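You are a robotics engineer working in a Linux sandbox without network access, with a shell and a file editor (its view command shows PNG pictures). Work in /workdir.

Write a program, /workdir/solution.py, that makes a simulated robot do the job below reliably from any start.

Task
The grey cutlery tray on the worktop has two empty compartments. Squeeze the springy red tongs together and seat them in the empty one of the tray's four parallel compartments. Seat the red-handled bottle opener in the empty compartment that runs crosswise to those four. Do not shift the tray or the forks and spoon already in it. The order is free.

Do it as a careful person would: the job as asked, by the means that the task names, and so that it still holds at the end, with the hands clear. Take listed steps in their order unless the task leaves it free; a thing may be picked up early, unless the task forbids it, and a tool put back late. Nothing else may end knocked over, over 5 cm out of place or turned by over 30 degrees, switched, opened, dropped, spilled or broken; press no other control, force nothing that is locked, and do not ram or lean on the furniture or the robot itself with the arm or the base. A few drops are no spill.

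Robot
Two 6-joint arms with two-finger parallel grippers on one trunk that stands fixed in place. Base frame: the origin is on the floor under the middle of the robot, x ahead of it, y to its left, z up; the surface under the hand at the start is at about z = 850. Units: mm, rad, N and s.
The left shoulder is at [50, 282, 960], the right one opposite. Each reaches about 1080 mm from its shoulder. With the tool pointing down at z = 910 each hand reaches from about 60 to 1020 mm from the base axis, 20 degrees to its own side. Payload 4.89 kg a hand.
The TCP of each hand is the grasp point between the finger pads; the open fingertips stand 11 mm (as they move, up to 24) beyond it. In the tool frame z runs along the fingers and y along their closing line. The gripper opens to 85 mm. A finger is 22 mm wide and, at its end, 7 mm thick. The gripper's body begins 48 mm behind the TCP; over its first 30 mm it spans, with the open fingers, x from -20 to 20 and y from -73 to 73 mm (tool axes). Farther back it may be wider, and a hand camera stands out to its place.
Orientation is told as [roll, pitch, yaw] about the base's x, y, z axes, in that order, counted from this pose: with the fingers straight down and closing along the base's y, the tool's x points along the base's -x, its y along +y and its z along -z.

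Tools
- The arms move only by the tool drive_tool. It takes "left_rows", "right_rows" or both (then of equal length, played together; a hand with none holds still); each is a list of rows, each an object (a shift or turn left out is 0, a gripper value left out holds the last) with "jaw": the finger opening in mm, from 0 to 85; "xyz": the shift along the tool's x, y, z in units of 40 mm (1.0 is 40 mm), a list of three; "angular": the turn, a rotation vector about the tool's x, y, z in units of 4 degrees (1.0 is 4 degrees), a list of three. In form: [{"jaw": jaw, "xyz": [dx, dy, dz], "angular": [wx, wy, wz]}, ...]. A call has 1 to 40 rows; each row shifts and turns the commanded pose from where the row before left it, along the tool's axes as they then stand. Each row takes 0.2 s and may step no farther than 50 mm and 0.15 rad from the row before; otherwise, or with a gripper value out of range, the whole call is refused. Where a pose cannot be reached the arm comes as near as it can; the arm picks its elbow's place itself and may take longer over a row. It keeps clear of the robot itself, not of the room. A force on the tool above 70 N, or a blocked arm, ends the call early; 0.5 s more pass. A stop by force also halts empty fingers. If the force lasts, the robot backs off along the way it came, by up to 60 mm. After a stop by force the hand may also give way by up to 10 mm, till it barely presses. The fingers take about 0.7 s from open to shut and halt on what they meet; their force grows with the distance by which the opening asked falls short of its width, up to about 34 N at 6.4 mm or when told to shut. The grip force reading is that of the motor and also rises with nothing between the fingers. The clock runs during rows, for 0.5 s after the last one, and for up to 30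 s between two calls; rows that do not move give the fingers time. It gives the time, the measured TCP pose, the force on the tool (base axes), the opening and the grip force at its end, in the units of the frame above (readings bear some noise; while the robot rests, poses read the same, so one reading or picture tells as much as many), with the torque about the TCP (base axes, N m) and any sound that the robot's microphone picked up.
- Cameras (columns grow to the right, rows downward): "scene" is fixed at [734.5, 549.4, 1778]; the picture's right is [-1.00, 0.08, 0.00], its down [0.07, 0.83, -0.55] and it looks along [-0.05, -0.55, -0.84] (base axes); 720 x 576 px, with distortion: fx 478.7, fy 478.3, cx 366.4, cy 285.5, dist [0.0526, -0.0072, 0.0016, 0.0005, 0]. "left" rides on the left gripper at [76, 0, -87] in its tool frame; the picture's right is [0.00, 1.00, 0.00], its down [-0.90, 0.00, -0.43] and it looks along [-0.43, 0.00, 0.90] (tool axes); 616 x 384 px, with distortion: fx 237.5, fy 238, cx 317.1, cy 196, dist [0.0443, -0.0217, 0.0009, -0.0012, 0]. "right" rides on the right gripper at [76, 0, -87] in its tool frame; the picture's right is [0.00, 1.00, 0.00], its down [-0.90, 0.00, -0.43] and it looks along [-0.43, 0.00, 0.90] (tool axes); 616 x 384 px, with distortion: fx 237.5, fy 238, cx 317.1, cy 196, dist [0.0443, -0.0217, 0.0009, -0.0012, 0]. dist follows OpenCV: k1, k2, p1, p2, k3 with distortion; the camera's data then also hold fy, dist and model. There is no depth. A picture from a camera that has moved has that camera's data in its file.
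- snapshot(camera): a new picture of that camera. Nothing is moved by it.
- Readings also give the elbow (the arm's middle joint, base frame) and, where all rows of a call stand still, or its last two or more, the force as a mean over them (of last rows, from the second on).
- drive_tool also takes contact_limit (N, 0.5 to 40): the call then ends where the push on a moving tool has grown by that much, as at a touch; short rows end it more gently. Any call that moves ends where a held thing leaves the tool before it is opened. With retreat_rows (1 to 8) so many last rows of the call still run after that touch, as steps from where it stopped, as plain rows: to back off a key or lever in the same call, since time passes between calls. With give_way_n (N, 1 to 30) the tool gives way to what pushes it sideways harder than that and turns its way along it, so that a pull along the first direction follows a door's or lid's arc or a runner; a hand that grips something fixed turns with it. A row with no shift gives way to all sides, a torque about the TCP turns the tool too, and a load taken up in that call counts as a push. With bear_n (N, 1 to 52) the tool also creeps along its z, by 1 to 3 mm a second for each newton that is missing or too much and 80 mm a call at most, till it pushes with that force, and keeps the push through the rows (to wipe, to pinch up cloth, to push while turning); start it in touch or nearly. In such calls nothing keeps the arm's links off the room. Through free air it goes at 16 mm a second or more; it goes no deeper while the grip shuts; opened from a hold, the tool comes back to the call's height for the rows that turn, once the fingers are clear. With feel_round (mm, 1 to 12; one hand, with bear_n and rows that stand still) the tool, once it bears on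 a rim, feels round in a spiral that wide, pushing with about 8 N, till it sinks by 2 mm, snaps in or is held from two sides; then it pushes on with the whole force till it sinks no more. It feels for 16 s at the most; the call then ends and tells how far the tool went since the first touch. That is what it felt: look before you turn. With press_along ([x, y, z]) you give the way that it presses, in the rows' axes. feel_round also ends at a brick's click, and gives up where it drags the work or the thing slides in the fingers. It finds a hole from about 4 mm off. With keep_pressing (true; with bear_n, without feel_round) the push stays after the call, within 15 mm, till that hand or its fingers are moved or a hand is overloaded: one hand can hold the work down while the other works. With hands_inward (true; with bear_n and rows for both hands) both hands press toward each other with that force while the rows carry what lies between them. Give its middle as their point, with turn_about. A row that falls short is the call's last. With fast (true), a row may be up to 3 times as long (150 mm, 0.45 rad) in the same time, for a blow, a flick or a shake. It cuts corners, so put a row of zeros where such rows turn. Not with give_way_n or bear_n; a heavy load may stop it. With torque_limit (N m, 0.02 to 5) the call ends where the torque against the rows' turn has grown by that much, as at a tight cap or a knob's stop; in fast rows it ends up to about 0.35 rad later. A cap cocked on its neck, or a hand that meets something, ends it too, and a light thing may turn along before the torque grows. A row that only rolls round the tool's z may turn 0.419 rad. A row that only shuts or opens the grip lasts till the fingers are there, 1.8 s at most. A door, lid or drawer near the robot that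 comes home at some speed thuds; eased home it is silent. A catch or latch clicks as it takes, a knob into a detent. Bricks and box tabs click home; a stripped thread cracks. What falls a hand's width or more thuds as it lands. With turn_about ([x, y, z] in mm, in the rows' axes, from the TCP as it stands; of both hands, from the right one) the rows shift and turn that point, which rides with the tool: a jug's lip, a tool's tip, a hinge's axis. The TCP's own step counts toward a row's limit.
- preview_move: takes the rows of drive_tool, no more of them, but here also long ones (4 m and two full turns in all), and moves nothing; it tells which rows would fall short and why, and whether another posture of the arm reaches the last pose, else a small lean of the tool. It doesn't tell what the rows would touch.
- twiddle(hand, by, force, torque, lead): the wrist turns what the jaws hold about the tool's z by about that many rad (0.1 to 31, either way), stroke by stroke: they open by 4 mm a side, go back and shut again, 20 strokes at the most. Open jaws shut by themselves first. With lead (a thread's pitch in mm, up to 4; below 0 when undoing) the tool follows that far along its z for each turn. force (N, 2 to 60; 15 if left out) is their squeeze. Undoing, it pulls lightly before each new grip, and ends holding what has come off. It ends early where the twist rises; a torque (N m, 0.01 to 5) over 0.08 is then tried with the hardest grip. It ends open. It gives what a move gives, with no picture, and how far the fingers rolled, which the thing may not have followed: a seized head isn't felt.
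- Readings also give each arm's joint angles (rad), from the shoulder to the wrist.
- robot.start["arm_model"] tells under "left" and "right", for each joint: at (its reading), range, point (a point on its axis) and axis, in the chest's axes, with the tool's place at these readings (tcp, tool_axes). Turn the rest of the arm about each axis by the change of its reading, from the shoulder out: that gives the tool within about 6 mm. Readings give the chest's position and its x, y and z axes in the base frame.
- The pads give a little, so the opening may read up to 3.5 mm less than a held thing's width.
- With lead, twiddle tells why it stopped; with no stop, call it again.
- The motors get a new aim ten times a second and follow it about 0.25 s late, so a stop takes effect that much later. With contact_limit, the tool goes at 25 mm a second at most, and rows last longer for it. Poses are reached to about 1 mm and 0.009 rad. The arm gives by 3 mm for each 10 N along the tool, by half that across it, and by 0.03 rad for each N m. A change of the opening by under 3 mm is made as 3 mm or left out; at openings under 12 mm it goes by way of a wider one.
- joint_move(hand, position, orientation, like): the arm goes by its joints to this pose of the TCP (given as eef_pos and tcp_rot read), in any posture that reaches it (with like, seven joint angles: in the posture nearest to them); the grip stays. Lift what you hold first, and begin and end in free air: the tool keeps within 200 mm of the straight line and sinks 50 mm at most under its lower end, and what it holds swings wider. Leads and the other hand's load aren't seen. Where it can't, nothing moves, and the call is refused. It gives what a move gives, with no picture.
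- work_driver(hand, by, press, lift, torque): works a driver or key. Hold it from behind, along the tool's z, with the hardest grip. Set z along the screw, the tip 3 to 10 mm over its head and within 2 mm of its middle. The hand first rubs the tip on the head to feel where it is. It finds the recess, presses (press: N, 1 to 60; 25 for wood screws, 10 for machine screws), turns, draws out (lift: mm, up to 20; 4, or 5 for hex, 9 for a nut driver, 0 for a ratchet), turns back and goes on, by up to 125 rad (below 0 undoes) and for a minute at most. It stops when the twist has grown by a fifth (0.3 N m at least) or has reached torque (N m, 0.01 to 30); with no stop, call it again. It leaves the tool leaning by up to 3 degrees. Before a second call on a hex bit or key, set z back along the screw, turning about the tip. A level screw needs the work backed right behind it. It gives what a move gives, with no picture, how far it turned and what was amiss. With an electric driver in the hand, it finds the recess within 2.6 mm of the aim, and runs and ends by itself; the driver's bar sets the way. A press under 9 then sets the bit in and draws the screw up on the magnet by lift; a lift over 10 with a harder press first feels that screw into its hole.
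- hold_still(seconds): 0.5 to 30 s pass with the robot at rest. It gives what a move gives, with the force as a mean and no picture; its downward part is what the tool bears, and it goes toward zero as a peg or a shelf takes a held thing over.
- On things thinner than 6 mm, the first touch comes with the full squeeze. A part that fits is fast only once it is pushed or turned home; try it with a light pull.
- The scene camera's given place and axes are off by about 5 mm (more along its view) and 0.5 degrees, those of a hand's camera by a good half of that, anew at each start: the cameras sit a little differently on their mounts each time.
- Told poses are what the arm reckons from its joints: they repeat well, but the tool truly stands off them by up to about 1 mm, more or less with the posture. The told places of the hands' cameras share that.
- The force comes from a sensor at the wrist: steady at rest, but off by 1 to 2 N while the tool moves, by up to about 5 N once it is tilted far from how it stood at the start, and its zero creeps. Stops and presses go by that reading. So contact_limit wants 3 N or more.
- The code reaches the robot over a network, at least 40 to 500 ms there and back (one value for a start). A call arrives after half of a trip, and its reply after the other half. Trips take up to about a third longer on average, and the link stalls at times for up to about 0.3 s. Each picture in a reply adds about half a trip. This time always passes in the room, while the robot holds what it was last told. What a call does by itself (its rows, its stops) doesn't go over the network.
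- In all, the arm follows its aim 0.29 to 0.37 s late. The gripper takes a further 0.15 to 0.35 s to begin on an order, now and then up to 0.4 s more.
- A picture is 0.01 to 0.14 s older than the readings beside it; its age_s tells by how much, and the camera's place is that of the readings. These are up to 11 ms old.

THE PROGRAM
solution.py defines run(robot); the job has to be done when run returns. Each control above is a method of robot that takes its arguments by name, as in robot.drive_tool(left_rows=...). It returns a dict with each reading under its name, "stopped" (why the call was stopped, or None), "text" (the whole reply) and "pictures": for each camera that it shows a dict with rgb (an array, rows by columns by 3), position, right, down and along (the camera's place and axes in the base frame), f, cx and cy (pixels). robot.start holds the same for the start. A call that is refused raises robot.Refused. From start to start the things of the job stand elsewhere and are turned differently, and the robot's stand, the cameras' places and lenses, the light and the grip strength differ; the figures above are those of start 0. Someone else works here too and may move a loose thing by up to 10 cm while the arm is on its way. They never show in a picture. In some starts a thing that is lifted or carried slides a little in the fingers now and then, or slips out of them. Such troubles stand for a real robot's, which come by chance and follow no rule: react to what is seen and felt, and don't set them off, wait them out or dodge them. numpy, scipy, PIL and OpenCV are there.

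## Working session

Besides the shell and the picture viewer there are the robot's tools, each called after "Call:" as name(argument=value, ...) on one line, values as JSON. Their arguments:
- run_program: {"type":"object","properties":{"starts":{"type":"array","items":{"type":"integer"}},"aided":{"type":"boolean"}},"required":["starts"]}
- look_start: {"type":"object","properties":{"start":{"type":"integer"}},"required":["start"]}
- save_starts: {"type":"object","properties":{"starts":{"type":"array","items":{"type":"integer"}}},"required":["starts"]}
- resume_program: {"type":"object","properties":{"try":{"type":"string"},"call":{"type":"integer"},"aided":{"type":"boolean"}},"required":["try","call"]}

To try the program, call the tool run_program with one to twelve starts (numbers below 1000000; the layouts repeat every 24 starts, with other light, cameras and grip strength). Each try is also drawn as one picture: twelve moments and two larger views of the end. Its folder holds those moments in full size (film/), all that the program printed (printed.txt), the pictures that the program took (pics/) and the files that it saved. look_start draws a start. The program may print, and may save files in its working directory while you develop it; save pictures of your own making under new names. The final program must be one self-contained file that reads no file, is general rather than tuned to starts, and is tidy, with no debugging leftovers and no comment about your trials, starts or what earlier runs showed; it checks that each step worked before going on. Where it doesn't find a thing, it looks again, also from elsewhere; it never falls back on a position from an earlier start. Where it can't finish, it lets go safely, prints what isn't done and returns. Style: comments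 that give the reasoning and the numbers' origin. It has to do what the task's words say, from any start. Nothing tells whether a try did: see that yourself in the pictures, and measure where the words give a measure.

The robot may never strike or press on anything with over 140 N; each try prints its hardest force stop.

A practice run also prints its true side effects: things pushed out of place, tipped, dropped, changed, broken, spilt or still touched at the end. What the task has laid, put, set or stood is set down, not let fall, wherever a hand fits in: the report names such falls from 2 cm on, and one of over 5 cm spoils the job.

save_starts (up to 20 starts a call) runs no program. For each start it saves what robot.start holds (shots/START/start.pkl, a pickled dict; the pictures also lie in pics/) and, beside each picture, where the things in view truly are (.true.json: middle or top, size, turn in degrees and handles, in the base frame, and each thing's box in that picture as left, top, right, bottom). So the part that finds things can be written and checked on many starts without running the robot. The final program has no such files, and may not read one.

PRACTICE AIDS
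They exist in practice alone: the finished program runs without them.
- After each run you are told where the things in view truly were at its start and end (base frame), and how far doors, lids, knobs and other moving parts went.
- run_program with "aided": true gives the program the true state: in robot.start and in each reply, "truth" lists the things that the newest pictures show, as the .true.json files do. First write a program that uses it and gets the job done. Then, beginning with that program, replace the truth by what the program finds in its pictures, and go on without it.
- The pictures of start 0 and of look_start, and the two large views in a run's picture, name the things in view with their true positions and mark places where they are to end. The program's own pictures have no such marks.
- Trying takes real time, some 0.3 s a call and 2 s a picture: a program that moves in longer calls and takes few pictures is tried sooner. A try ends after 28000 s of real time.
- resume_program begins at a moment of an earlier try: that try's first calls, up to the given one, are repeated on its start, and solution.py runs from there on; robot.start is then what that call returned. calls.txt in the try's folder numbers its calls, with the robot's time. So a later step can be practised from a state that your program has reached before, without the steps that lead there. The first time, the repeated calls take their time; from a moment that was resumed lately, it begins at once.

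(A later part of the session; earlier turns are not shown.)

Call:
run_program(starts=[0,5,1,2,6,10], aided=true)

```text
start 0: the program ran to its end; ended at 230 s after 86 calls; force stops 0; side effects: none; picture: runs/018_start0/film.png
truly, at the start (base frame, mm): tongs middle [622.0, -396.0, 865.0], turned 111.0 degrees; cutlery tray top [825.0, 62.0, 854.0], turned 79.0 degrees; bottle opener middle [625.0, 356.0, 862.0], turned -98.0 degrees; cutlery tray top [638.0, -6.0, 854.0], turned 79.0 degrees; cereal bowl middle [810.0, 270.0, 884.0], turned -90.0 degrees; sponge middle [780.0, 430.0, 866.0]; fork middle [779.0, -123.0, 865.0], turned 169.0 degrees; fork middle [795.0, -155.0, 865.0], turned 169.0 degrees; fork middle [779.0, -82.0, 865.0], turned 169.0 degrees; tumbler middle [765.0, -340.0, 896.0], turned -90.0 degrees; cutlery tray middle [773.0, -32.0, 875.0], turned 79.0 degrees; fork middle [819.0, -62.0, 865.0], turned 169.0 degrees; spoon middle [823.0, -8.0, 863.0], turned 171.0 degrees; dish brush middle [935.0, 290.0, 870.0], turned -87.0 degrees
truly, at the end (base frame, mm): tongs middle [828.0, 72.0, 869.0], turned -15.0 degrees; cutlery tray top [826.0, 62.0, 854.0], turned 79.0 degrees; bottle opener middle [639.0, -7.0, 866.0], turned -101.0 degrees; cutlery tray top [638.0, -6.0, 854.0], turned 79.0 degrees; mug middle [775.0, -510.0, 897.0], turned -110.0 degrees; tumbler middle [765.0, -340.0, 896.0], turned -90.0 degrees; sponge middle [780.0, 430.0, 866.0]; slice of bread middle [759.0, 660.0, 863.0]; side plate middle [760.0, 660.0, 860.0], turned -90.0 degrees; mug middle [780.0, -690.0, 897.0], turned -75.0 degrees
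truly, parts that move: toaster cancel button slides from 0 (shut) to 2 (open) mm: -0 at the start, -0 to -0 on the way, -0 at the end; toaster browning dial turns from 0 (shut) to 250 (open) degrees: 100 at the start, 100 to 100 on the way, 100 at the end; toaster lever slides from 0 (shut) to 76 (open) mm: -0 at the start, -0 to -0 on the way, -0 at the end; kettle lid turns from 0 (shut) to 82 (open) degrees: -0 at the start, -0 to -0 on the way, -0 at the end; kettle switch turns from 0 (shut) to 14 (open) degrees: 0 at the start, 0 to 0 on the way, 0 at the end; spray bottle trigger turns from 0 (shut) to 20 (open) degrees: -0 at the start, -0 to -0 on the way, -0 at the end
tongs: seated
bottle opener: seated

start 5: the program ran to its end; ended at 390 s after 149 calls; force stops 0; side effects: none; picture: runs/018_start5/film.png
truly, at the start (base frame, mm): tongs middle [545.0, -383.0, 865.0], turned -84.0 degrees; cutlery tray top [606.0, 60.0, 854.0], turned 85.0 degrees; bottle opener middle [548.0, 397.0, 862.0], turned -124.0 degrees; cutlery tray top [427.0, -27.0, 854.0], turned 85.0 degrees; fork middle [579.0, -129.0, 865.0], turned 175.0 degrees; fork middle [598.0, -159.0, 865.0], turned 175.0 degrees; fork middle [575.0, -88.0, 865.0], turned 175.0 degrees; fork middle [613.0, -64.0, 865.0], turned 175.0 degrees; cutlery tray middle [564.0, -39.0, 875.0], turned 85.0 degrees; spoon middle [612.0, -10.0, 863.0], turned 177.0 degrees; tumbler middle [715.0, -340.0, 896.0], turned -90.0 degrees; cereal bowl middle [760.0, 270.0, 884.0], turned -90.0 degrees; toaster cancel button middle [825.0, -340.0, 888.0], slid to -0.0 (shut 0.0, open 2.0); sponge middle [730.0, 430.0, 866.0]; toaster browning dial middle [821.0, -400.0, 888.0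], turned to 100.0 degrees (shut 0.0, open 250.0)
truly, at the end (base frame, mm): tongs middle [607.0, 70.0, 869.0], turned -9.0 degrees; cutlery tray top [606.0, 60.0, 854.0], turned 85.0 degrees; bottle opener middle [427.0, -13.0, 866.0], turned -95.0 degrees; cutlery tray top [426.0, -26.0, 854.0], turned 85.0 degrees; mug middle [725.0, -510.0, 897.0], turned -110.0 degrees; tumbler middle [715.0, -340.0, 896.0], turned -90.0 degrees; sponge middle [730.0, 430.0, 866.0]; mug middle [730.0, -690.0, 897.0], turned -75.0 degrees; slice of bread middle [709.0, 660.0, 863.0]; side plate middle [710.0, 660.0, 860.0], turned -90.0 degrees; toaster browning dial middle [821.0, -400.0, 888.0], turned to 100.0 degrees (shut 0.0, open 250.0); fork middle [598.0, -158.0, 865.0], turned 175.0 degrees; cereal bowl middle [760.0, 270.0, 884.0], turned -90.0 degrees; toaster cancel button middle [825.0, -340.0, 888.0], slid to -0.0 (shut 0.0, open 2.0); fork middle [579.0, -129.0, 865.0], turned 175.0 degrees
truly, parts that move: toaster cancel button slides from 0 (shut) to 2 (open) mm: -0 at the start, -0 to -0 on the way, -0 at the end; toaster browning dial turns from 0 (shut) to 250 (open) degrees: 100 at the start, 100 to 100 on the way, 100 at the end; top left drawer slides from 0 (shut) to 400 (open) mm: 0 at the start, 0 to 0 on the way, 0 at the end
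Looking again: the tongs kept catching on the tray.
Looking again: the left arm was stopped: stopped in row 14 (left hand): the held thing left the tool; the commanded pose is now the measured one.
tongs: seated
bottle opener: seated

start 1: the program ran to its end; ended at 233 s after 87 calls; force stops 0; side effects: none; picture: runs/018_start1/film.png
truly, at the start (base frame, mm): tongs middle [698.0, -251.0, 865.0], turned 0.0 degrees; cutlery tray top [649.0, 65.0, 854.0], turned 87.0 degrees; bottle opener middle [547.0, 262.0, 862.0], turned -102.0 degrees; cutlery tray top [472.0, -27.0, 854.0], turned 87.0 degrees; cereal bowl middle [760.0, 220.0, 884.0], turned -90.0 degrees; sponge middle [730.0, 380.0, 866.0]; fork middle [628.0, -124.0, 865.0], turned 177.0 degrees; fork middle [648.0, -154.0, 865.0], turned 177.0 degrees; fork middle [622.0, -84.0, 865.0], turned 177.0 degrees; cutlery tray middle [610.0, -35.0, 875.0], turned 87.0 degrees; fork middle [660.0, -58.0, 865.0], turned 177.0 degrees; spoon middle [657.0, -5.0, 863.0], turned 179.0 degrees; dish brush middle [885.0, 240.0, 870.0], turned -87.0 degrees; tumbler middle [715.0, -390.0, 896.0], turned -90.0 degrees; sink plug middle [860.0, 430.0, 863.0], turned -90.0 degrees; top left drawer middle [642.0, 278.0, 689.0], slid to 0.0 (shut 0.0, open 400.0)
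truly, at the end (base frame, mm): tongs middle [649.0, 75.0, 869.0], turned -7.0 degrees; cutlery tray top [649.0, 65.0, 854.0], turned 87.0 degrees; bottle opener middle [472.0, -29.0, 866.0], turned -93.0 degrees; cutlery tray top [472.0, -27.0, 854.0], turned 87.0 degrees; tumbler middle [715.0, -390.0, 896.0], turned -90.0 degrees; mug middle [725.0, -560.0, 897.0], turned -110.0 degrees; sponge middle [730.0, 380.0, 866.0]; slice of bread middle [709.0, 610.0, 863.0]; side plate middle [710.0, 610.0, 860.0], turned -90.0 degrees; toaster browning dial middle [821.0, -450.0, 888.0], turned to 100.0 degrees (shut 0.0, open 250.0); toaster cancel button middle [825.0, -390.0, 888.0], slid to -0.0 (shut 0.0, open 2.0); mug middle [730.0, -740.0, 897.0], turned -75.0 degrees; fork middle [648.0, -153.0, 865.0], turned 177.0 degrees; cereal bowl middle [760.0, 220.0, 884.0], turned -90.0 degrees
truly, parts that move: top left drawer slides from 0 (shut) to 400 (open) mm: 0 at the start, 0 to 0 on the way, 0 at the end; toaster lever slides from 0 (shut) to 76 (open) mm: -0 at the start, -0 to -0 on the way, -0 at the end; toaster cancel button slides from 0 (shut) to 2 (open) mm: -0 at the start, -0 to -0 on the way, -0 at the end; toaster browning dial turns from 0 (shut) to 250 (open) degrees: 100 at the start, 100 to 100 on the way, 100 at the end
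tongs: seated
bottle opener: seated

start 2: the program ran to its end; ended at 227 s after 87 calls; force stops 0; side effects: none; picture: runs/018_start2/film.png
truly, at the start (base frame, mm): tongs middle [453.0, -273.0, 865.0], turned -146.0 degrees; cutlery tray top [627.0, -122.0, 854.0], turned -90.0 degrees; bottle opener middle [520.0, 408.0, 862.0], turned 14.0 degrees; cutlery tray top [798.0, -20.0, 854.0], turned -90.0 degrees; tumbler middle [665.0, -340.0, 896.0], turned -90.0 degrees; toaster cancel button middle [775.0, -340.0, 888.0], slid to -0.0 (shut 0.0, open 2.0); toaster browning dial middle [771.0, -400.0, 888.0], turned to 100.0 degrees (shut 0.0, open 250.0); toaster lever middle [881.0, -370.0, 976.0], slid to -0.0 (shut 0.0, open 76.0); cereal bowl middle [710.0, 270.0, 884.0], turned -90.0 degrees; mug middle [675.0, -510.0, 897.0], turned -110.0 degrees; fork middle [615.0, 96.0, 865.0], turned 0.0 degrees; toaster middle [912.0, -370.0, 945.0], turned -90.0 degrees; fork middle [637.0, 68.0, 865.0], turned 0.0 degrees; sponge middle [680.0, 430.0, 866.0]; fork middle [645.0, 28.0, 865.0], turned 0.0 degrees; dish brush middle [835.0, 290.0, 870.0], turned -87.0 degrees
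truly, at the end (base frame, mm): tongs middle [627.0, -133.0, 869.0], turned 177.0 degrees; cutlery tray top [627.0, -122.0, 854.0], turned -90.0 degrees; bottle opener middle [798.0, -23.0, 866.0], turned -90.0 degrees; cutlery tray top [798.0, -20.0, 854.0], turned -90.0 degrees; mug middle [675.0, -510.0, 897.0], turned -110.0 degrees; sponge middle [680.0, 430.0, 866.0]; tumbler middle [665.0, -340.0, 896.0], turned -90.0 degrees; slice of bread middle [659.0, 660.0, 863.0]; mug middle [680.0, -690.0, 897.0], turned -75.0 degrees; side plate middle [660.0, 660.0, 860.0], turned -90.0 degrees; toaster browning dial middle [771.0, -400.0, 888.0], turned to 100.0 degrees (shut 0.0, open 250.0); cereal bowl middle [710.0, 270.0, 884.0], turned -90.0 degrees; toaster cancel button middle [775.0, -340.0, 888.0], slid to -0.0 (shut 0.0, open 2.0); sink plug middle [810.0, 480.0, 863.0], turned -90.0 degrees; toaster lever middle [881.0, -370.0, 976.0], slid to -0.0 (shut 0.0, open 76.0)
truly, parts that move: toaster cancel button slides from 0 (shut) to 2 (open) mm: -0 at the start, -0 to -0 on the way, -0 at the end; toaster browning dial turns from 0 (shut) to 250 (open) degrees: 100 at the start, 100 to 100 on the way, 100 at the end; toaster lever slides from 0 (shut) to 76 (open) mm: -0 at the start, -0 to -0 on the way, -0 at the end; top left drawer slides from 0 (shut) to 400 (open) mm: 0 at the start, 0 to 0 on the way, 0 at the end; dial turns from 0 (shut) to 355 (open) degrees: 0 at the start, 0 to 0 on the way, 0 at the end; spray bottle trigger turns from 0 (shut) to 20 (open) degrees: -0 at the start, -0 to -0 on the way, -0 at the end
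tongs: seated
bottle opener: seated

start 6: the program ran to its end; ended at 258 s after 87 calls; force stops 0; side effects: none; picture: runs/018_start6/film.png
truly, at the start (base frame, mm): tongs middle [530.0, -352.0, 865.0], turned -154.0 degrees; cutlery tray top [677.0, -172.0, 854.0], turned -90.0 degrees; bottle opener middle [573.0, 358.0, 862.0], turned -88.0 degrees; cutlery tray top [848.0, -70.0, 854.0], turned -90.0 degrees; fork middle [665.0, 46.0, 865.0], turned 0.0 degrees; cereal bowl middle [760.0, 220.0, 884.0], turned -90.0 degrees; spoon middle [665.0, -103.0, 863.0], turned 2.0 degrees; fork middle [687.0, 18.0, 865.0], turned 0.0 degrees; fork middle [659.0, -50.0, 865.0], turned 0.0 degrees; cutlery tray middle [710.0, -70.0, 875.0], turned -90.0 degrees; tumbler middle [715.0, -390.0, 896.0], turned -90.0 degrees; fork middle [695.0, -22.0, 865.0], turned 0.0 degrees; sponge middle [730.0, 380.0, 866.0]
truly, at the end (base frame, mm): tongs middle [677.0, -182.0, 869.0], turned 177.0 degrees; cutlery tray top [677.0, -172.0, 854.0], turned -90.0 degrees; bottle opener middle [847.0, -73.0, 866.0], turned -90.0 degrees; cutlery tray top [848.0, -70.0, 854.0], turned -90.0 degrees; tumbler middle [715.0, -390.0, 896.0], turned -90.0 degrees; mug middle [725.0, -560.0, 897.0], turned -110.0 degrees; sponge middle [730.0, 380.0, 866.0]; slice of bread middle [709.0, 610.0, 863.0]; side plate middle [710.0, 610.0, 860.0], turned -90.0 degrees; toaster browning dial middle [821.0, -450.0, 888.0], turned to 100.0 degrees (shut 0.0, open 250.0); toaster cancel button middle [825.0, -390.0, 888.0], slid to -0.0 (shut 0.0, open 2.0); mug middle [730.0, -740.0, 897.0], turned -75.0 degrees; cereal bowl middle [760.0, 220.0, 884.0],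 turned -90.0 degrees
truly, parts that move: toaster cancel button slides from 0 (shut) to 2 (open) mm: -0 at the start, -0 to -0 on the way, -0 at the end; toaster browning dial turns from 0 (shut) to 250 (open) degrees: 100 at the start, 100 to 100 on the way, 100 at the end; toaster lever slides from 0 (shut) to 76 (open) mm: -0 at the start, -0 to -0 on the way, -0 at the end; dial turns from 0 (shut) to 355 (open) degrees: 0 at the start, 0 to 0 on the way, 0 at the end
tongs: seated
bottle opener: seated

start 10: the program ran to its end; ended at 285 s after 106 calls; force stops 0; side effects: none; picture: runs/018_start10/film.png
truly, at the start (base frame, mm): tongs middle [541.0, -527.0, 865.0], turned 136.0 degrees; cutlery tray top [727.0, -172.0, 854.0], turned -90.0 degrees; bottle opener middle [541.0, 202.0, 862.0], turned 112.0 degrees; cutlery tray top [898.0, -70.0, 854.0], turned -90.0 degrees; fork middle [715.0, 46.0, 865.0], turned 0.0 degrees; fork middle [737.0, 18.0, 865.0], turned 0.0 degrees; fork middle [709.0, -50.0, 865.0], turned 0.0 degrees; fork middle [745.0, -22.0, 865.0], turned 0.0 degrees; cereal bowl middle [810.0, 220.0, 884.0], turned -90.0 degrees; cutlery tray middle [760.0, -70.0, 875.0], turned -90.0 degrees; spoon middle [715.0, -103.0, 863.0], turned 2.0 degrees; tumbler middle [765.0, -390.0, 896.0], turned -90.0 degrees; sponge middle [780.0, 380.0, 866.0]; mug middle [775.0, -560.0, 897.0], turned -110.0 degrees
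truly, at the end (base frame, mm): tongs middle [728.0, -181.0, 869.0], turned 177.0 degrees; cutlery tray top [728.0, -172.0, 854.0], turned -90.0 degrees; bottle opener middle [900.0, -123.0, 866.0], turned 91.0 degrees; cutlery tray top [899.0, -70.0, 854.0], turned -90.0 degrees; tumbler middle [765.0, -390.0, 896.0], turned -90.0 degrees; mug middle [775.0, -560.0, 897.0], turned -110.0 degrees; sponge middle [780.0, 380.0, 866.0]; slice of bread middle [759.0, 610.0, 863.0]; side plate middle [760.0, 610.0, 860.0], turned -90.0 degrees
truly, parts that move: toaster browning dial turns from 0 (shut) to 250 (open) degrees: 100 at the start, 100 to 100 on the way, 100 at the end; toaster cancel button slides from 0 (shut) to 2 (open) mm: -0 at the start, -0 to -0 on the way, -0 at the end; toaster lever slides from 0 (shut) to 76 (open) mm: -0 at the start, -0 to -0 on the way, -0 at the end; kettle switch turns from 0 (shut) to 14 (open) degrees: 0 at the start, 0 to 0 on the way, 0 at the end; top right drawer slides from 0 (shut) to 400 (open) mm: 0 at the start, 0 to 0 on the way, 0 at the end; dial turns from 0 (shut) to 355 (open) degrees: 0 at the start, 0 to 0 on the way, 0 at the end
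Looking again: something was in the way to the tongs.
tongs: seated
bottle opener: seated
```

```bash
cd /workdir/dev; cat build.sh; wc -l p*.py final.py
```

```text
cd /workdir/dev
cat p1_head.py p2_view.py p3_tray.py p4_shapes.py p4b_relief.py p5_arm.py p6_job.py > final.py
cat final.py p9_dev.py > lib.py
if [ "$1" = final ]; then cp final.py ../solution.py; else cp lib.py ../solution.py; fi
    90 p1_head.py
   114 p2_view.py
   156 p3_tray.py
   223 p4_shapes.py
    72 p4b_relief.py
   130 p5_arm.py
   380 p6_job.py
    96 p9_dev.py
  1165 final.py
  2426 total
```

```bash
cd /workdir/dev; cat p6_job.py
```

```text
# ---------------------------------------------------------------- grips and seats

class Grip:
    """A way to take a thing: the pads meet its axis at x = along.

    Pitch leans the hand away from its camera, roll leans it across the thing.
    A thing that isn't held fit for the tray is first moved to where it can be.
    """

    def __init__(self, shape, along, camera_side, pitch, roll, fit_for_tray):
        self.along, self.fit_for_tray = along, fit_for_tray
        self.cost = abs(along - shape.waist) / 40 + abs(pitch) + 2 * abs(roll) + camera_side / 50 + 5 * (not fit_for_tray)
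        # A pad is 22 wide; 7 of air are left on either side.
        self.opening = round(2 * float(shape.half_width(along + 11))) + 14
        # Shut fingertips stand 24 beyond the TCP. They end just past the thing's axis,
        # which keeps them off the worktop and their thick roots above the tray's walls.
        back = (0, 0, -shape.rest_height / 2 - 10.6 - 10 * abs(roll))
        upright = pointing_down(along, 0, 0, camera_side).moved(spin=(0, pitch, 0))
        self.tool = replace(upright, axes=turn("x", roll) @ upright.axes).moved(back)
        # The tongs line up with the pads as these shut, and the opener's handle is round.
        self.held = upright.moved(back).relate(level(0, 0, 0, 0, shape.held_spread))


def grips(shape):
    rolls = (0, 0.15, -0.15, 0.3, -0.3)
    if shape is Opener:
        return [Grip(shape, shape.waist + shift, side, pitch, roll, True)
                for shift in (0, -15, -30, 10) for side in (0, np.pi) for pitch in (0, 0.15, 0.3) for roll in rolls]
    # Pitched by 0.3, the camera sees as far as the paddles, and so how the tongs are held.
    return [Grip(shape, shape.waist + shift, side, pitch, roll, (shift, side, pitch) == (0, 0, 0.3))
            for shift in range(-51, 52, 17) for side in (0, np.pi) for pitch in (0, 0.3) for roll in rolls]


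def seats(shape, lane):
    """(cost, pose on the way in, seated pose) in the tray's frame."""
    height = FLOOR + shape.rest_height
    if shape is Opener:
        # Off the middle, or with the hand leaning, an arm may reach where else it can't.
        poses = [(abs(x) / 300 + 5 * abs(roll), level(x, CROSS_MIDDLE, height, yaw).moved(spin=(roll, 0, 0)))
                 for yaw in (0, np.pi) for x in (0, 30, -30, 54, -54) for roll in (0, 0.08, -0.08)]
        return [(cost, pose, pose) for cost, pose in poses]
    # The tongs are 272 long and the compartment 274. Slanted by 8 degrees they are
    # 3 shorter, and still 7 clear of the walls.
    middles = [level(lane_middle(lane), np.mean(LANE_ENDS), height, yaw, shape.seated_spread)
               for yaw in (np.pi / 2, -np.pi / 2)]
    return [(0.0, *(middle.moved(spin=(0, 0, angle)).moved((-shape.middle, 0, 0)) for angle in (slant, 0)))
            for middle in middles for slant in np.radians((8, -8))]


def tool_for(place, held):
    """Where the tool is when what it holds lies at this place."""
    return place.carry(held.relate(level(0, 0, 0, 0)))


@dataclass(frozen=True)
class Plan:
    arm: Arm
    grip: Grip
    entry: Pose = None                         # without these the thing is only moved
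    seat: Pose = None


# ---------------------------------------------------------------- the job

LOOKOUT = TABLE + 270              # the camera sees the whole tray; the fingers clear the toaster
CARRY = TABLE + 170                # what is held hangs 40 above the glass and the mugs
OVER_RIM = RIM - FLOOR + 10        # above its seat, where a thing is still clear of the tray
PARK = (480, 470)                  # to the arm's own side, out of the other's way
ATTEMPTS = 10


class Job:
    def __init__(self, robot):
        self.arms = [Arm(robot, side) for side in ("right", "left")]
        self.arm = self.arms[0]                # the one at work
        pictures = robot.start["pictures"]
        self.first_views = [arm.view(pictures[arm.side]) for arm in self.arms] + [View(pictures["scene"])]
        self.tray = find_tray(self.first_views)[0]
        self.lane = None                       # the empty parallel compartment
        self.surveyed = set()                  # arms whose camera is corrected on the tray
        self.last_seen = {}
        self.home = {}                         # where a thing first lay: there is room for it
        self.set_down = set()                  # things that the hand has set down in the tray
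        self.failed = []                       # tool poses from which nothing was taken

    # ---- looking

    def park(self, arm):
        place = pointing_down(PARK[0], arm.sign * PARK[1], LOOKOUT, np.pi)
        if np.linalg.norm(arm.aim.at - place.at) > 5:
            arm.rise(LOOKOUT - 40)
            arm.move(place)

    def use(self, arm):
        """Give this arm the room, and see that its camera is corrected."""
        for other in self.arms:
            if other is not arm:
                self.park(other)
        self.arm = arm
        if arm not in self.surveyed:
            self.survey()

    def orbit(self, place):
        """Three views of a place, the camera swinging round it on the wrist."""
        arm = self.arm
        arm.rise(LOOKOUT - 40)
        arm.set_jaw(85)
        centre = pointing_down(min(place[0], 850), place[1], LOOKOUT, 0)       # short of the wall's things
        centre = Pose(centre.at, turn("z", -arm.posture(centre)[1]) @ centre.axes)
        views = []
        for swing in np.array([1.5, 0, -1.5]) * np.copysign(1, arm.posture(arm.aim)[1]):
            arm.move(Pose(centre.at, turn("z", swing) @ centre.axes))
            views.append(arm.look())
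        return views

    def survey(self):
        """Find the tray and its empty compartment, and correct the camera on it."""
        for place in (self.tray.at, (600, 0), (600, 250), (600, -250)):
            self.arm.mount[:] = 0
            views = self.orbit(place)
            tray, share = find_tray(views)
            if share > 0.2 and np.linalg.norm(tray.at[:2] - place[:2]) > 60:
                views = self.orbit(tray.at)
                tray, share = find_tray(views)
            tray, share = fit_tray(views, tray, calibrate=True)
            # Bare plastic gives about 0.01, cutlery 0.1 or more.
            clutter = np.nan_to_num(lane_clutter(views, tray), nan=1)
            if share > 0.6 and (self.lane is not None or clutter.min() < 0.06):
                self.tray = tray
                self.lane = int(clutter.argmin()) if self.lane is None else self.lane
                self.surveyed.add(self.arm)
                return
        raise NotFound("no tray with an empty compartment is to be seen")

    def likely_places(self, shape):
        if shape in self.last_seen:
            yield self.last_seen[shape].outer((shape.waist, 0, 0))
        pose, score = max((search_shape(view, shape, TABLE + shape.rest_height) for view in self.first_views),
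                          key=lambda find: find[1])
        if score > 0.3:
            yield pose.outer((shape.waist, 0, 0))
        for aside in (0, -300, 300, -550, 550):                # along the worktop, views overlapping
            yield self.tray.at + (-100, aside, 0)

    def inspect(self, shape, place):
        def effort(arm):
            return arm.posture(pointing_down(*place[:2], LOOKOUT, 0))[0] - 120 * (arm is self.arm)

        self.use(min(self.arms, key=effort))
        views = self.orbit(place)
        return views, *sight(views, shape, self.last_seen.get(shape))

    def find(self, shape):
        """The thing's pose, and views that have it in their middle."""
        for place in self.likely_places(shape):
            views, pose, share = self.inspect(shape, place)
            if share > 0.4:
                waist = pose.outer((shape.waist, 0, 0))
                if share < 0.6 or np.linalg.norm(waist[:2] - place[:2]) > 45:
                    views, pose, share = self.inspect(shape, waist)
            if share > 0.6:
                self.last_seen[shape] = pose
                self.home.setdefault(shape, level(*pose.at[:2], TABLE + shape.rest_height, pose.yaw))
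                return pose, views
        raise NotFound(f"no {shape.name} to be seen on the worktop")

    def is_seated(self, shape, pose):
        ends = np.array(shape.ends)
        corners = np.vstack([np.c_[ends, side * shape.half_width(ends, pose.spread), 0 * ends] for side in (-1, 1)])
        x, y, z = self.tray.inner(pose.outer(corners)).T
        if shape is Tongs:
            across, along, half_length = x - lane_middle(self.lane), y - np.mean(LANE_ENDS), np.ptp(LANE_ENDS) / 2
        else:
            across, along, half_length = y - CROSS_MIDDLE, x, CROSS_HALF_LENGTH
        # The slack is for the pictures; an end that rests on a wall lies about 40 higher.
        return (np.abs(across).max() < LANE_PITCH / 2 + 10 and np.abs(along).max() < half_length + 10
                and z.max() < FLOOR + shape.rest_height + 22)

    # ---- choosing

    def best_seat(self, arm, shape, held, roll):
        """Cost, entry and seat for a thing held so, the last joint being rolled so now."""
        options = [(8.0, None, None)]
        for cost, entry, seat in seats(shape, self.lane):
            stretches, rolls, _ = zip(*(arm.posture(tool_for(self.tray.carry(pose), held).raised(OVER_RIM))
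                                        for pose in (entry, seat)))
            if max(stretches) < arm.STRETCH - 3 and np.abs(rolls).max() < arm.ROLL - 0.03 and np.ptp(rolls) < 1:
                options.append((cost + max(max(stretches) - 760, 0) / 300 + abs(rolls[0] - roll) / 30, entry, seat))
        return min(options, key=lambda option: option[0])

    def plan(self, shape, pose, views, least_room):
        """The best arm, grip and seat for a thing that lies so, or None."""
        relief = Relief(views, shape, pose, self.tray)
        at_home = np.linalg.norm(self.home[shape].at - pose.at) < 15
        options = []
        for grip in grips(shape):
            tool = pose.carry(grip.tool)
            room = relief.room(tool, grip.opening)
            if room < least_room or tool.axes[2, 2] > -0.75:   # the hand leans by 40 degrees at most
                continue
            # 10 of room cover what the pictures may be off by. What failed is not tried again soon.
            cost = grip.cost + max(10 - room, 0) ** 2 / 12
            cost += sum(8 * np.exp(-np.linalg.norm(tool.outer((0, 0, -60)) - other.outer((0, 0, -60))) / 15)
                        for other in self.failed)
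            for arm in self.arms:
                stretch, roll, _ = arm.posture(tool.raised(40))
                if stretch > arm.STRETCH:
                    continue
                seat_cost, entry, seat = (self.best_seat(arm, shape, grip.held, roll) if grip.fit_for_tray
                                          else (0.0, None, None))
                strain = 3 * max(abs(roll) - arm.ROLL, 0) + max(-arm.sign * tool.at[1], 0) / 400
                if seat or not at_home:
                    options.append((cost + seat_cost + strain, Plan(arm, grip, entry, seat)))
        return min(options, key=lambda option: option[0], default=(0, None))[1]

    # ---- handling

    def confirm(self, shape, pose):
        """The thing's pose from near by; someone may have moved it meanwhile."""
        seen, share = fit_shape([self.arm.look()], shape, pose, (5, 5, 0, 0, 0, 0.05, 0))
        ends = box(shape.ends, (0,), (0,))
        if share < 0.5 or np.abs(seen.outer(ends) - pose.outer(ends)).max() > 10:
            raise Trouble(f"the {shape.name} no longer lay where seen")
        return seen

    def pick(self, shape, pose, grip):
        arm = self.arm
        tool = pose.carry(grip.tool)
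        ready = tool.moved((0, 0, -100))       # the fingertips are still above the glass and the mugs
        arm.set_jaw(grip.opening)
        arm.move(ready.raised(LOOKOUT - 30 - ready.at[2]), ready)
        try:
            pose = self.confirm(shape, pose)
            tool = pose.carry(grip.tool)
            arm.feel(tool.moved((0, 0, -90)), tool, step=4, limit=5)
            if np.linalg.norm(arm.tool.at - tool.at) > 5:
                raise Trouble(f"something was in the way to the {shape.name}")
            self.confirm(shape, pose)
            arm.set_jaw(0)
            if not arm.holding or arm.opening > 28:            # the opener's handle is 23 thick
                raise Trouble(f"the fingers did not shut on the {shape.name}")
        except Trouble:
            self.failed.append(tool)
            arm.set_jaw(grip.opening)
            arm.move(ready, step=10)
            raise

    def check_hold(self, shape, grip):
        """The thing in the tool's frame as a floor will level it (None if that can't be
        seen), and how far its lower end sags till then."""
        if not self.arm.holding:
            raise Trouble(f"the {shape.name} slipped out")
        if shape is Opener:
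            return grip.held, 40.0             # it has room to spare, tipped by 30 degrees or not
        slide, tip, share = fit_held_tongs(self.arm.look(), self.arm.tool.carry(grip.held), grip.along)
        if share < 0.7:
            return None, 70.0
        return grip.held.moved((slide, 0, 0)), max((end - grip.along) * np.sin(tip) for end in shape.ends)

    def carry(self, shape, grip, place):
        """Bring the thing above a place."""
        arm = self.arm
        goal = tool_for(place, grip.held)
        # Toaster and kettle stand at the back, so it is turned and carried along the front.
        front, aside = self.tray.at[0] - 90, arm.aim.at[1]
        arm.rise(CARRY)
        height = CARRY + self.check_hold(shape, grip)[1] * (shape is Tongs)
        arm.move(arm.aim.raised(height - arm.aim.at[2]), arm.brought_to(arm.aim, front, aside, height),
                 arm.brought_to(goal, front, aside, height))
        height = CARRY + self.check_hold(shape, grip)[1] * (shape is Tongs)
        arm.move(arm.brought_to(goal, front, aside, height), arm.brought_to(goal, front, goal.at[1], height),
                 goal.raised(height - goal.at[2]))

    def lower_into_tray(self, shape, plan):
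        """Feel the way down to the compartment's floor; tell how the thing is held."""
        arm = self.arm

        def aim(entry):
            held, sag = self.check_hold(shape, plan.grip)
            if held is None:
                raise Trouble(f"could not see how the {shape.name} lay in the fingers")
            return held, tool_for(entry, held), OVER_RIM + sag

        for shift in (0, 2, -2, 4):
            entry = self.tray.carry(plan.entry).moved((shift, 0, 0))
            _, down, above = aim(entry)
            arm.move(down.raised(above + 15), step=20)
            held, down, above = aim(entry)
            # The floor levels a sagging thing with about 3 N; a wall pushes back harder.
            arm.feel(down.raised(above + 10), down.raised(OVER_RIM), down.raised(-4), step=2.5, limit=6)
            # Caught on a wall with either end, it stops the hand at least 15 too high.
            if arm.holding and arm.tool.at[2] < down.at[2] + 12:
                return held
            arm.move(down.raised(above + 30), step=10)
        raise Trouble(f"the {shape.name} kept catching on the tray")

    def put_in_tray(self, shape, plan):
        arm, springy = self.arm, shape is Tongs
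        # With the tongs the hand goes 40 farther first, so that the far rim is in sight.
        self.carry(shape, plan.grip, self.tray.carry(plan.entry).moved((40 * springy, 0, 0)))
        # Seen from the very posture that sets the thing in, the arm's own error drops out.
        tray, share = fit_tray([arm.look()], self.tray)
        if share < 0.5:
            self.surveyed.clear()
            raise Trouble("the tray was no longer where seen")
        self.tray = tray
        held = self.lower_into_tray(shape, plan)
        seat = self.tray.carry(plan.seat)
        if springy:
            # Straightened 4 off the floor, so as not to drag the tray.
            down, lifted = tool_for(seat, held), arm.aim.raised(4)
            arm.move(lifted, down.raised(lifted.at[2] - down.at[2]), step=2.5)
            arm.feel(down.raised(-4), step=1, limit=3)
        # The tongs' arms follow the pads until the walls hold them, and may still rub.
        # Toward the hinge they are narrower, so the fingers leave that way.
        arm.set_jaw(36 if springy else 29)
        away = replace(arm.aim, at=arm.aim.at - 25 * springy * seat.axes[:, 0]).raised(4)
        arm.move(away, away.raised(50), step=5)
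        self.last_seen[shape] = seat
        self.set_down.add(shape)

    def lay_down(self, shape, grip):
        """Put what is held back where it first lay, or failing that on what is below."""
        arm, home = self.arm, self.home[shape]

        def strain(place):
            stretch, roll, _ = arm.posture(tool_for(place, grip.held))
            return max(stretch - arm.STRETCH, 0) + 100 * max(abs(roll) - arm.ROLL, 0)

        place = min((home, home.moved((2 * shape.middle, 0, 0), (0, 0, np.pi))), key=strain)
        with suppress(Trouble):
            self.carry(shape, grip, place)
        if arm.holding:
            arm.feel(arm.aim.raised(tool_for(place, grip.held).at[2] - 4 - arm.aim.at[2]), step=4, limit=7)
            arm.set_jaw(grip.opening)

    def deliver(self, shape, plan):
        """Take what is held to its seat, or else back to the worktop."""
        self.set_down.discard(shape)
        try:
            if plan.seat:
                self.put_in_tray(shape, plan)
        finally:
            if self.arm.holding:
                self.lay_down(shape, plan.grip)
            if shape not in self.set_down:     # laid down or slipped out, it is below the hand
                self.last_seen[shape] = self.arm.tool.carry(plan.grip.held)

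    def seat(self, shape):
        """Work on a thing until it is seen seated; tell whether it is."""
        for attempts_left in range(ATTEMPTS, -1, -1):
            try:
                pose, views = self.find(shape)
                seated = self.is_seated(shape, pose)
                if seated and shape in self.set_down or not attempts_left:
                    return seated
                # What has fallen into its place is taken again and set down, if the fingers fit in.
                plan = self.plan(shape, pose, views, least_room=0 if seated else -np.inf)
                if plan is None:
                    return seated
                self.use(plan.arm)
                self.pick(shape, pose, plan.grip)
                self.deliver(shape, plan)
            except NotFound as trouble:
                print(f"Giving up: {trouble}.")
                break
            except Trouble as trouble:
                print(f"Looking again: {trouble}.")
        return False


def run(robot):
    job = Job(robot)
    # The tongs are looked at once more at the end, as the opener's turn may have upset them.
    seated = {shape.name: job.seat(shape) for shape in (Tongs, Opener, Tongs)}
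    for arm in job.arms:
        with suppress(Trouble):
            job.park(arm)
    for name, done in seated.items():
        print(f"{name}: {'seated' if done else 'NOT seated'}")
```

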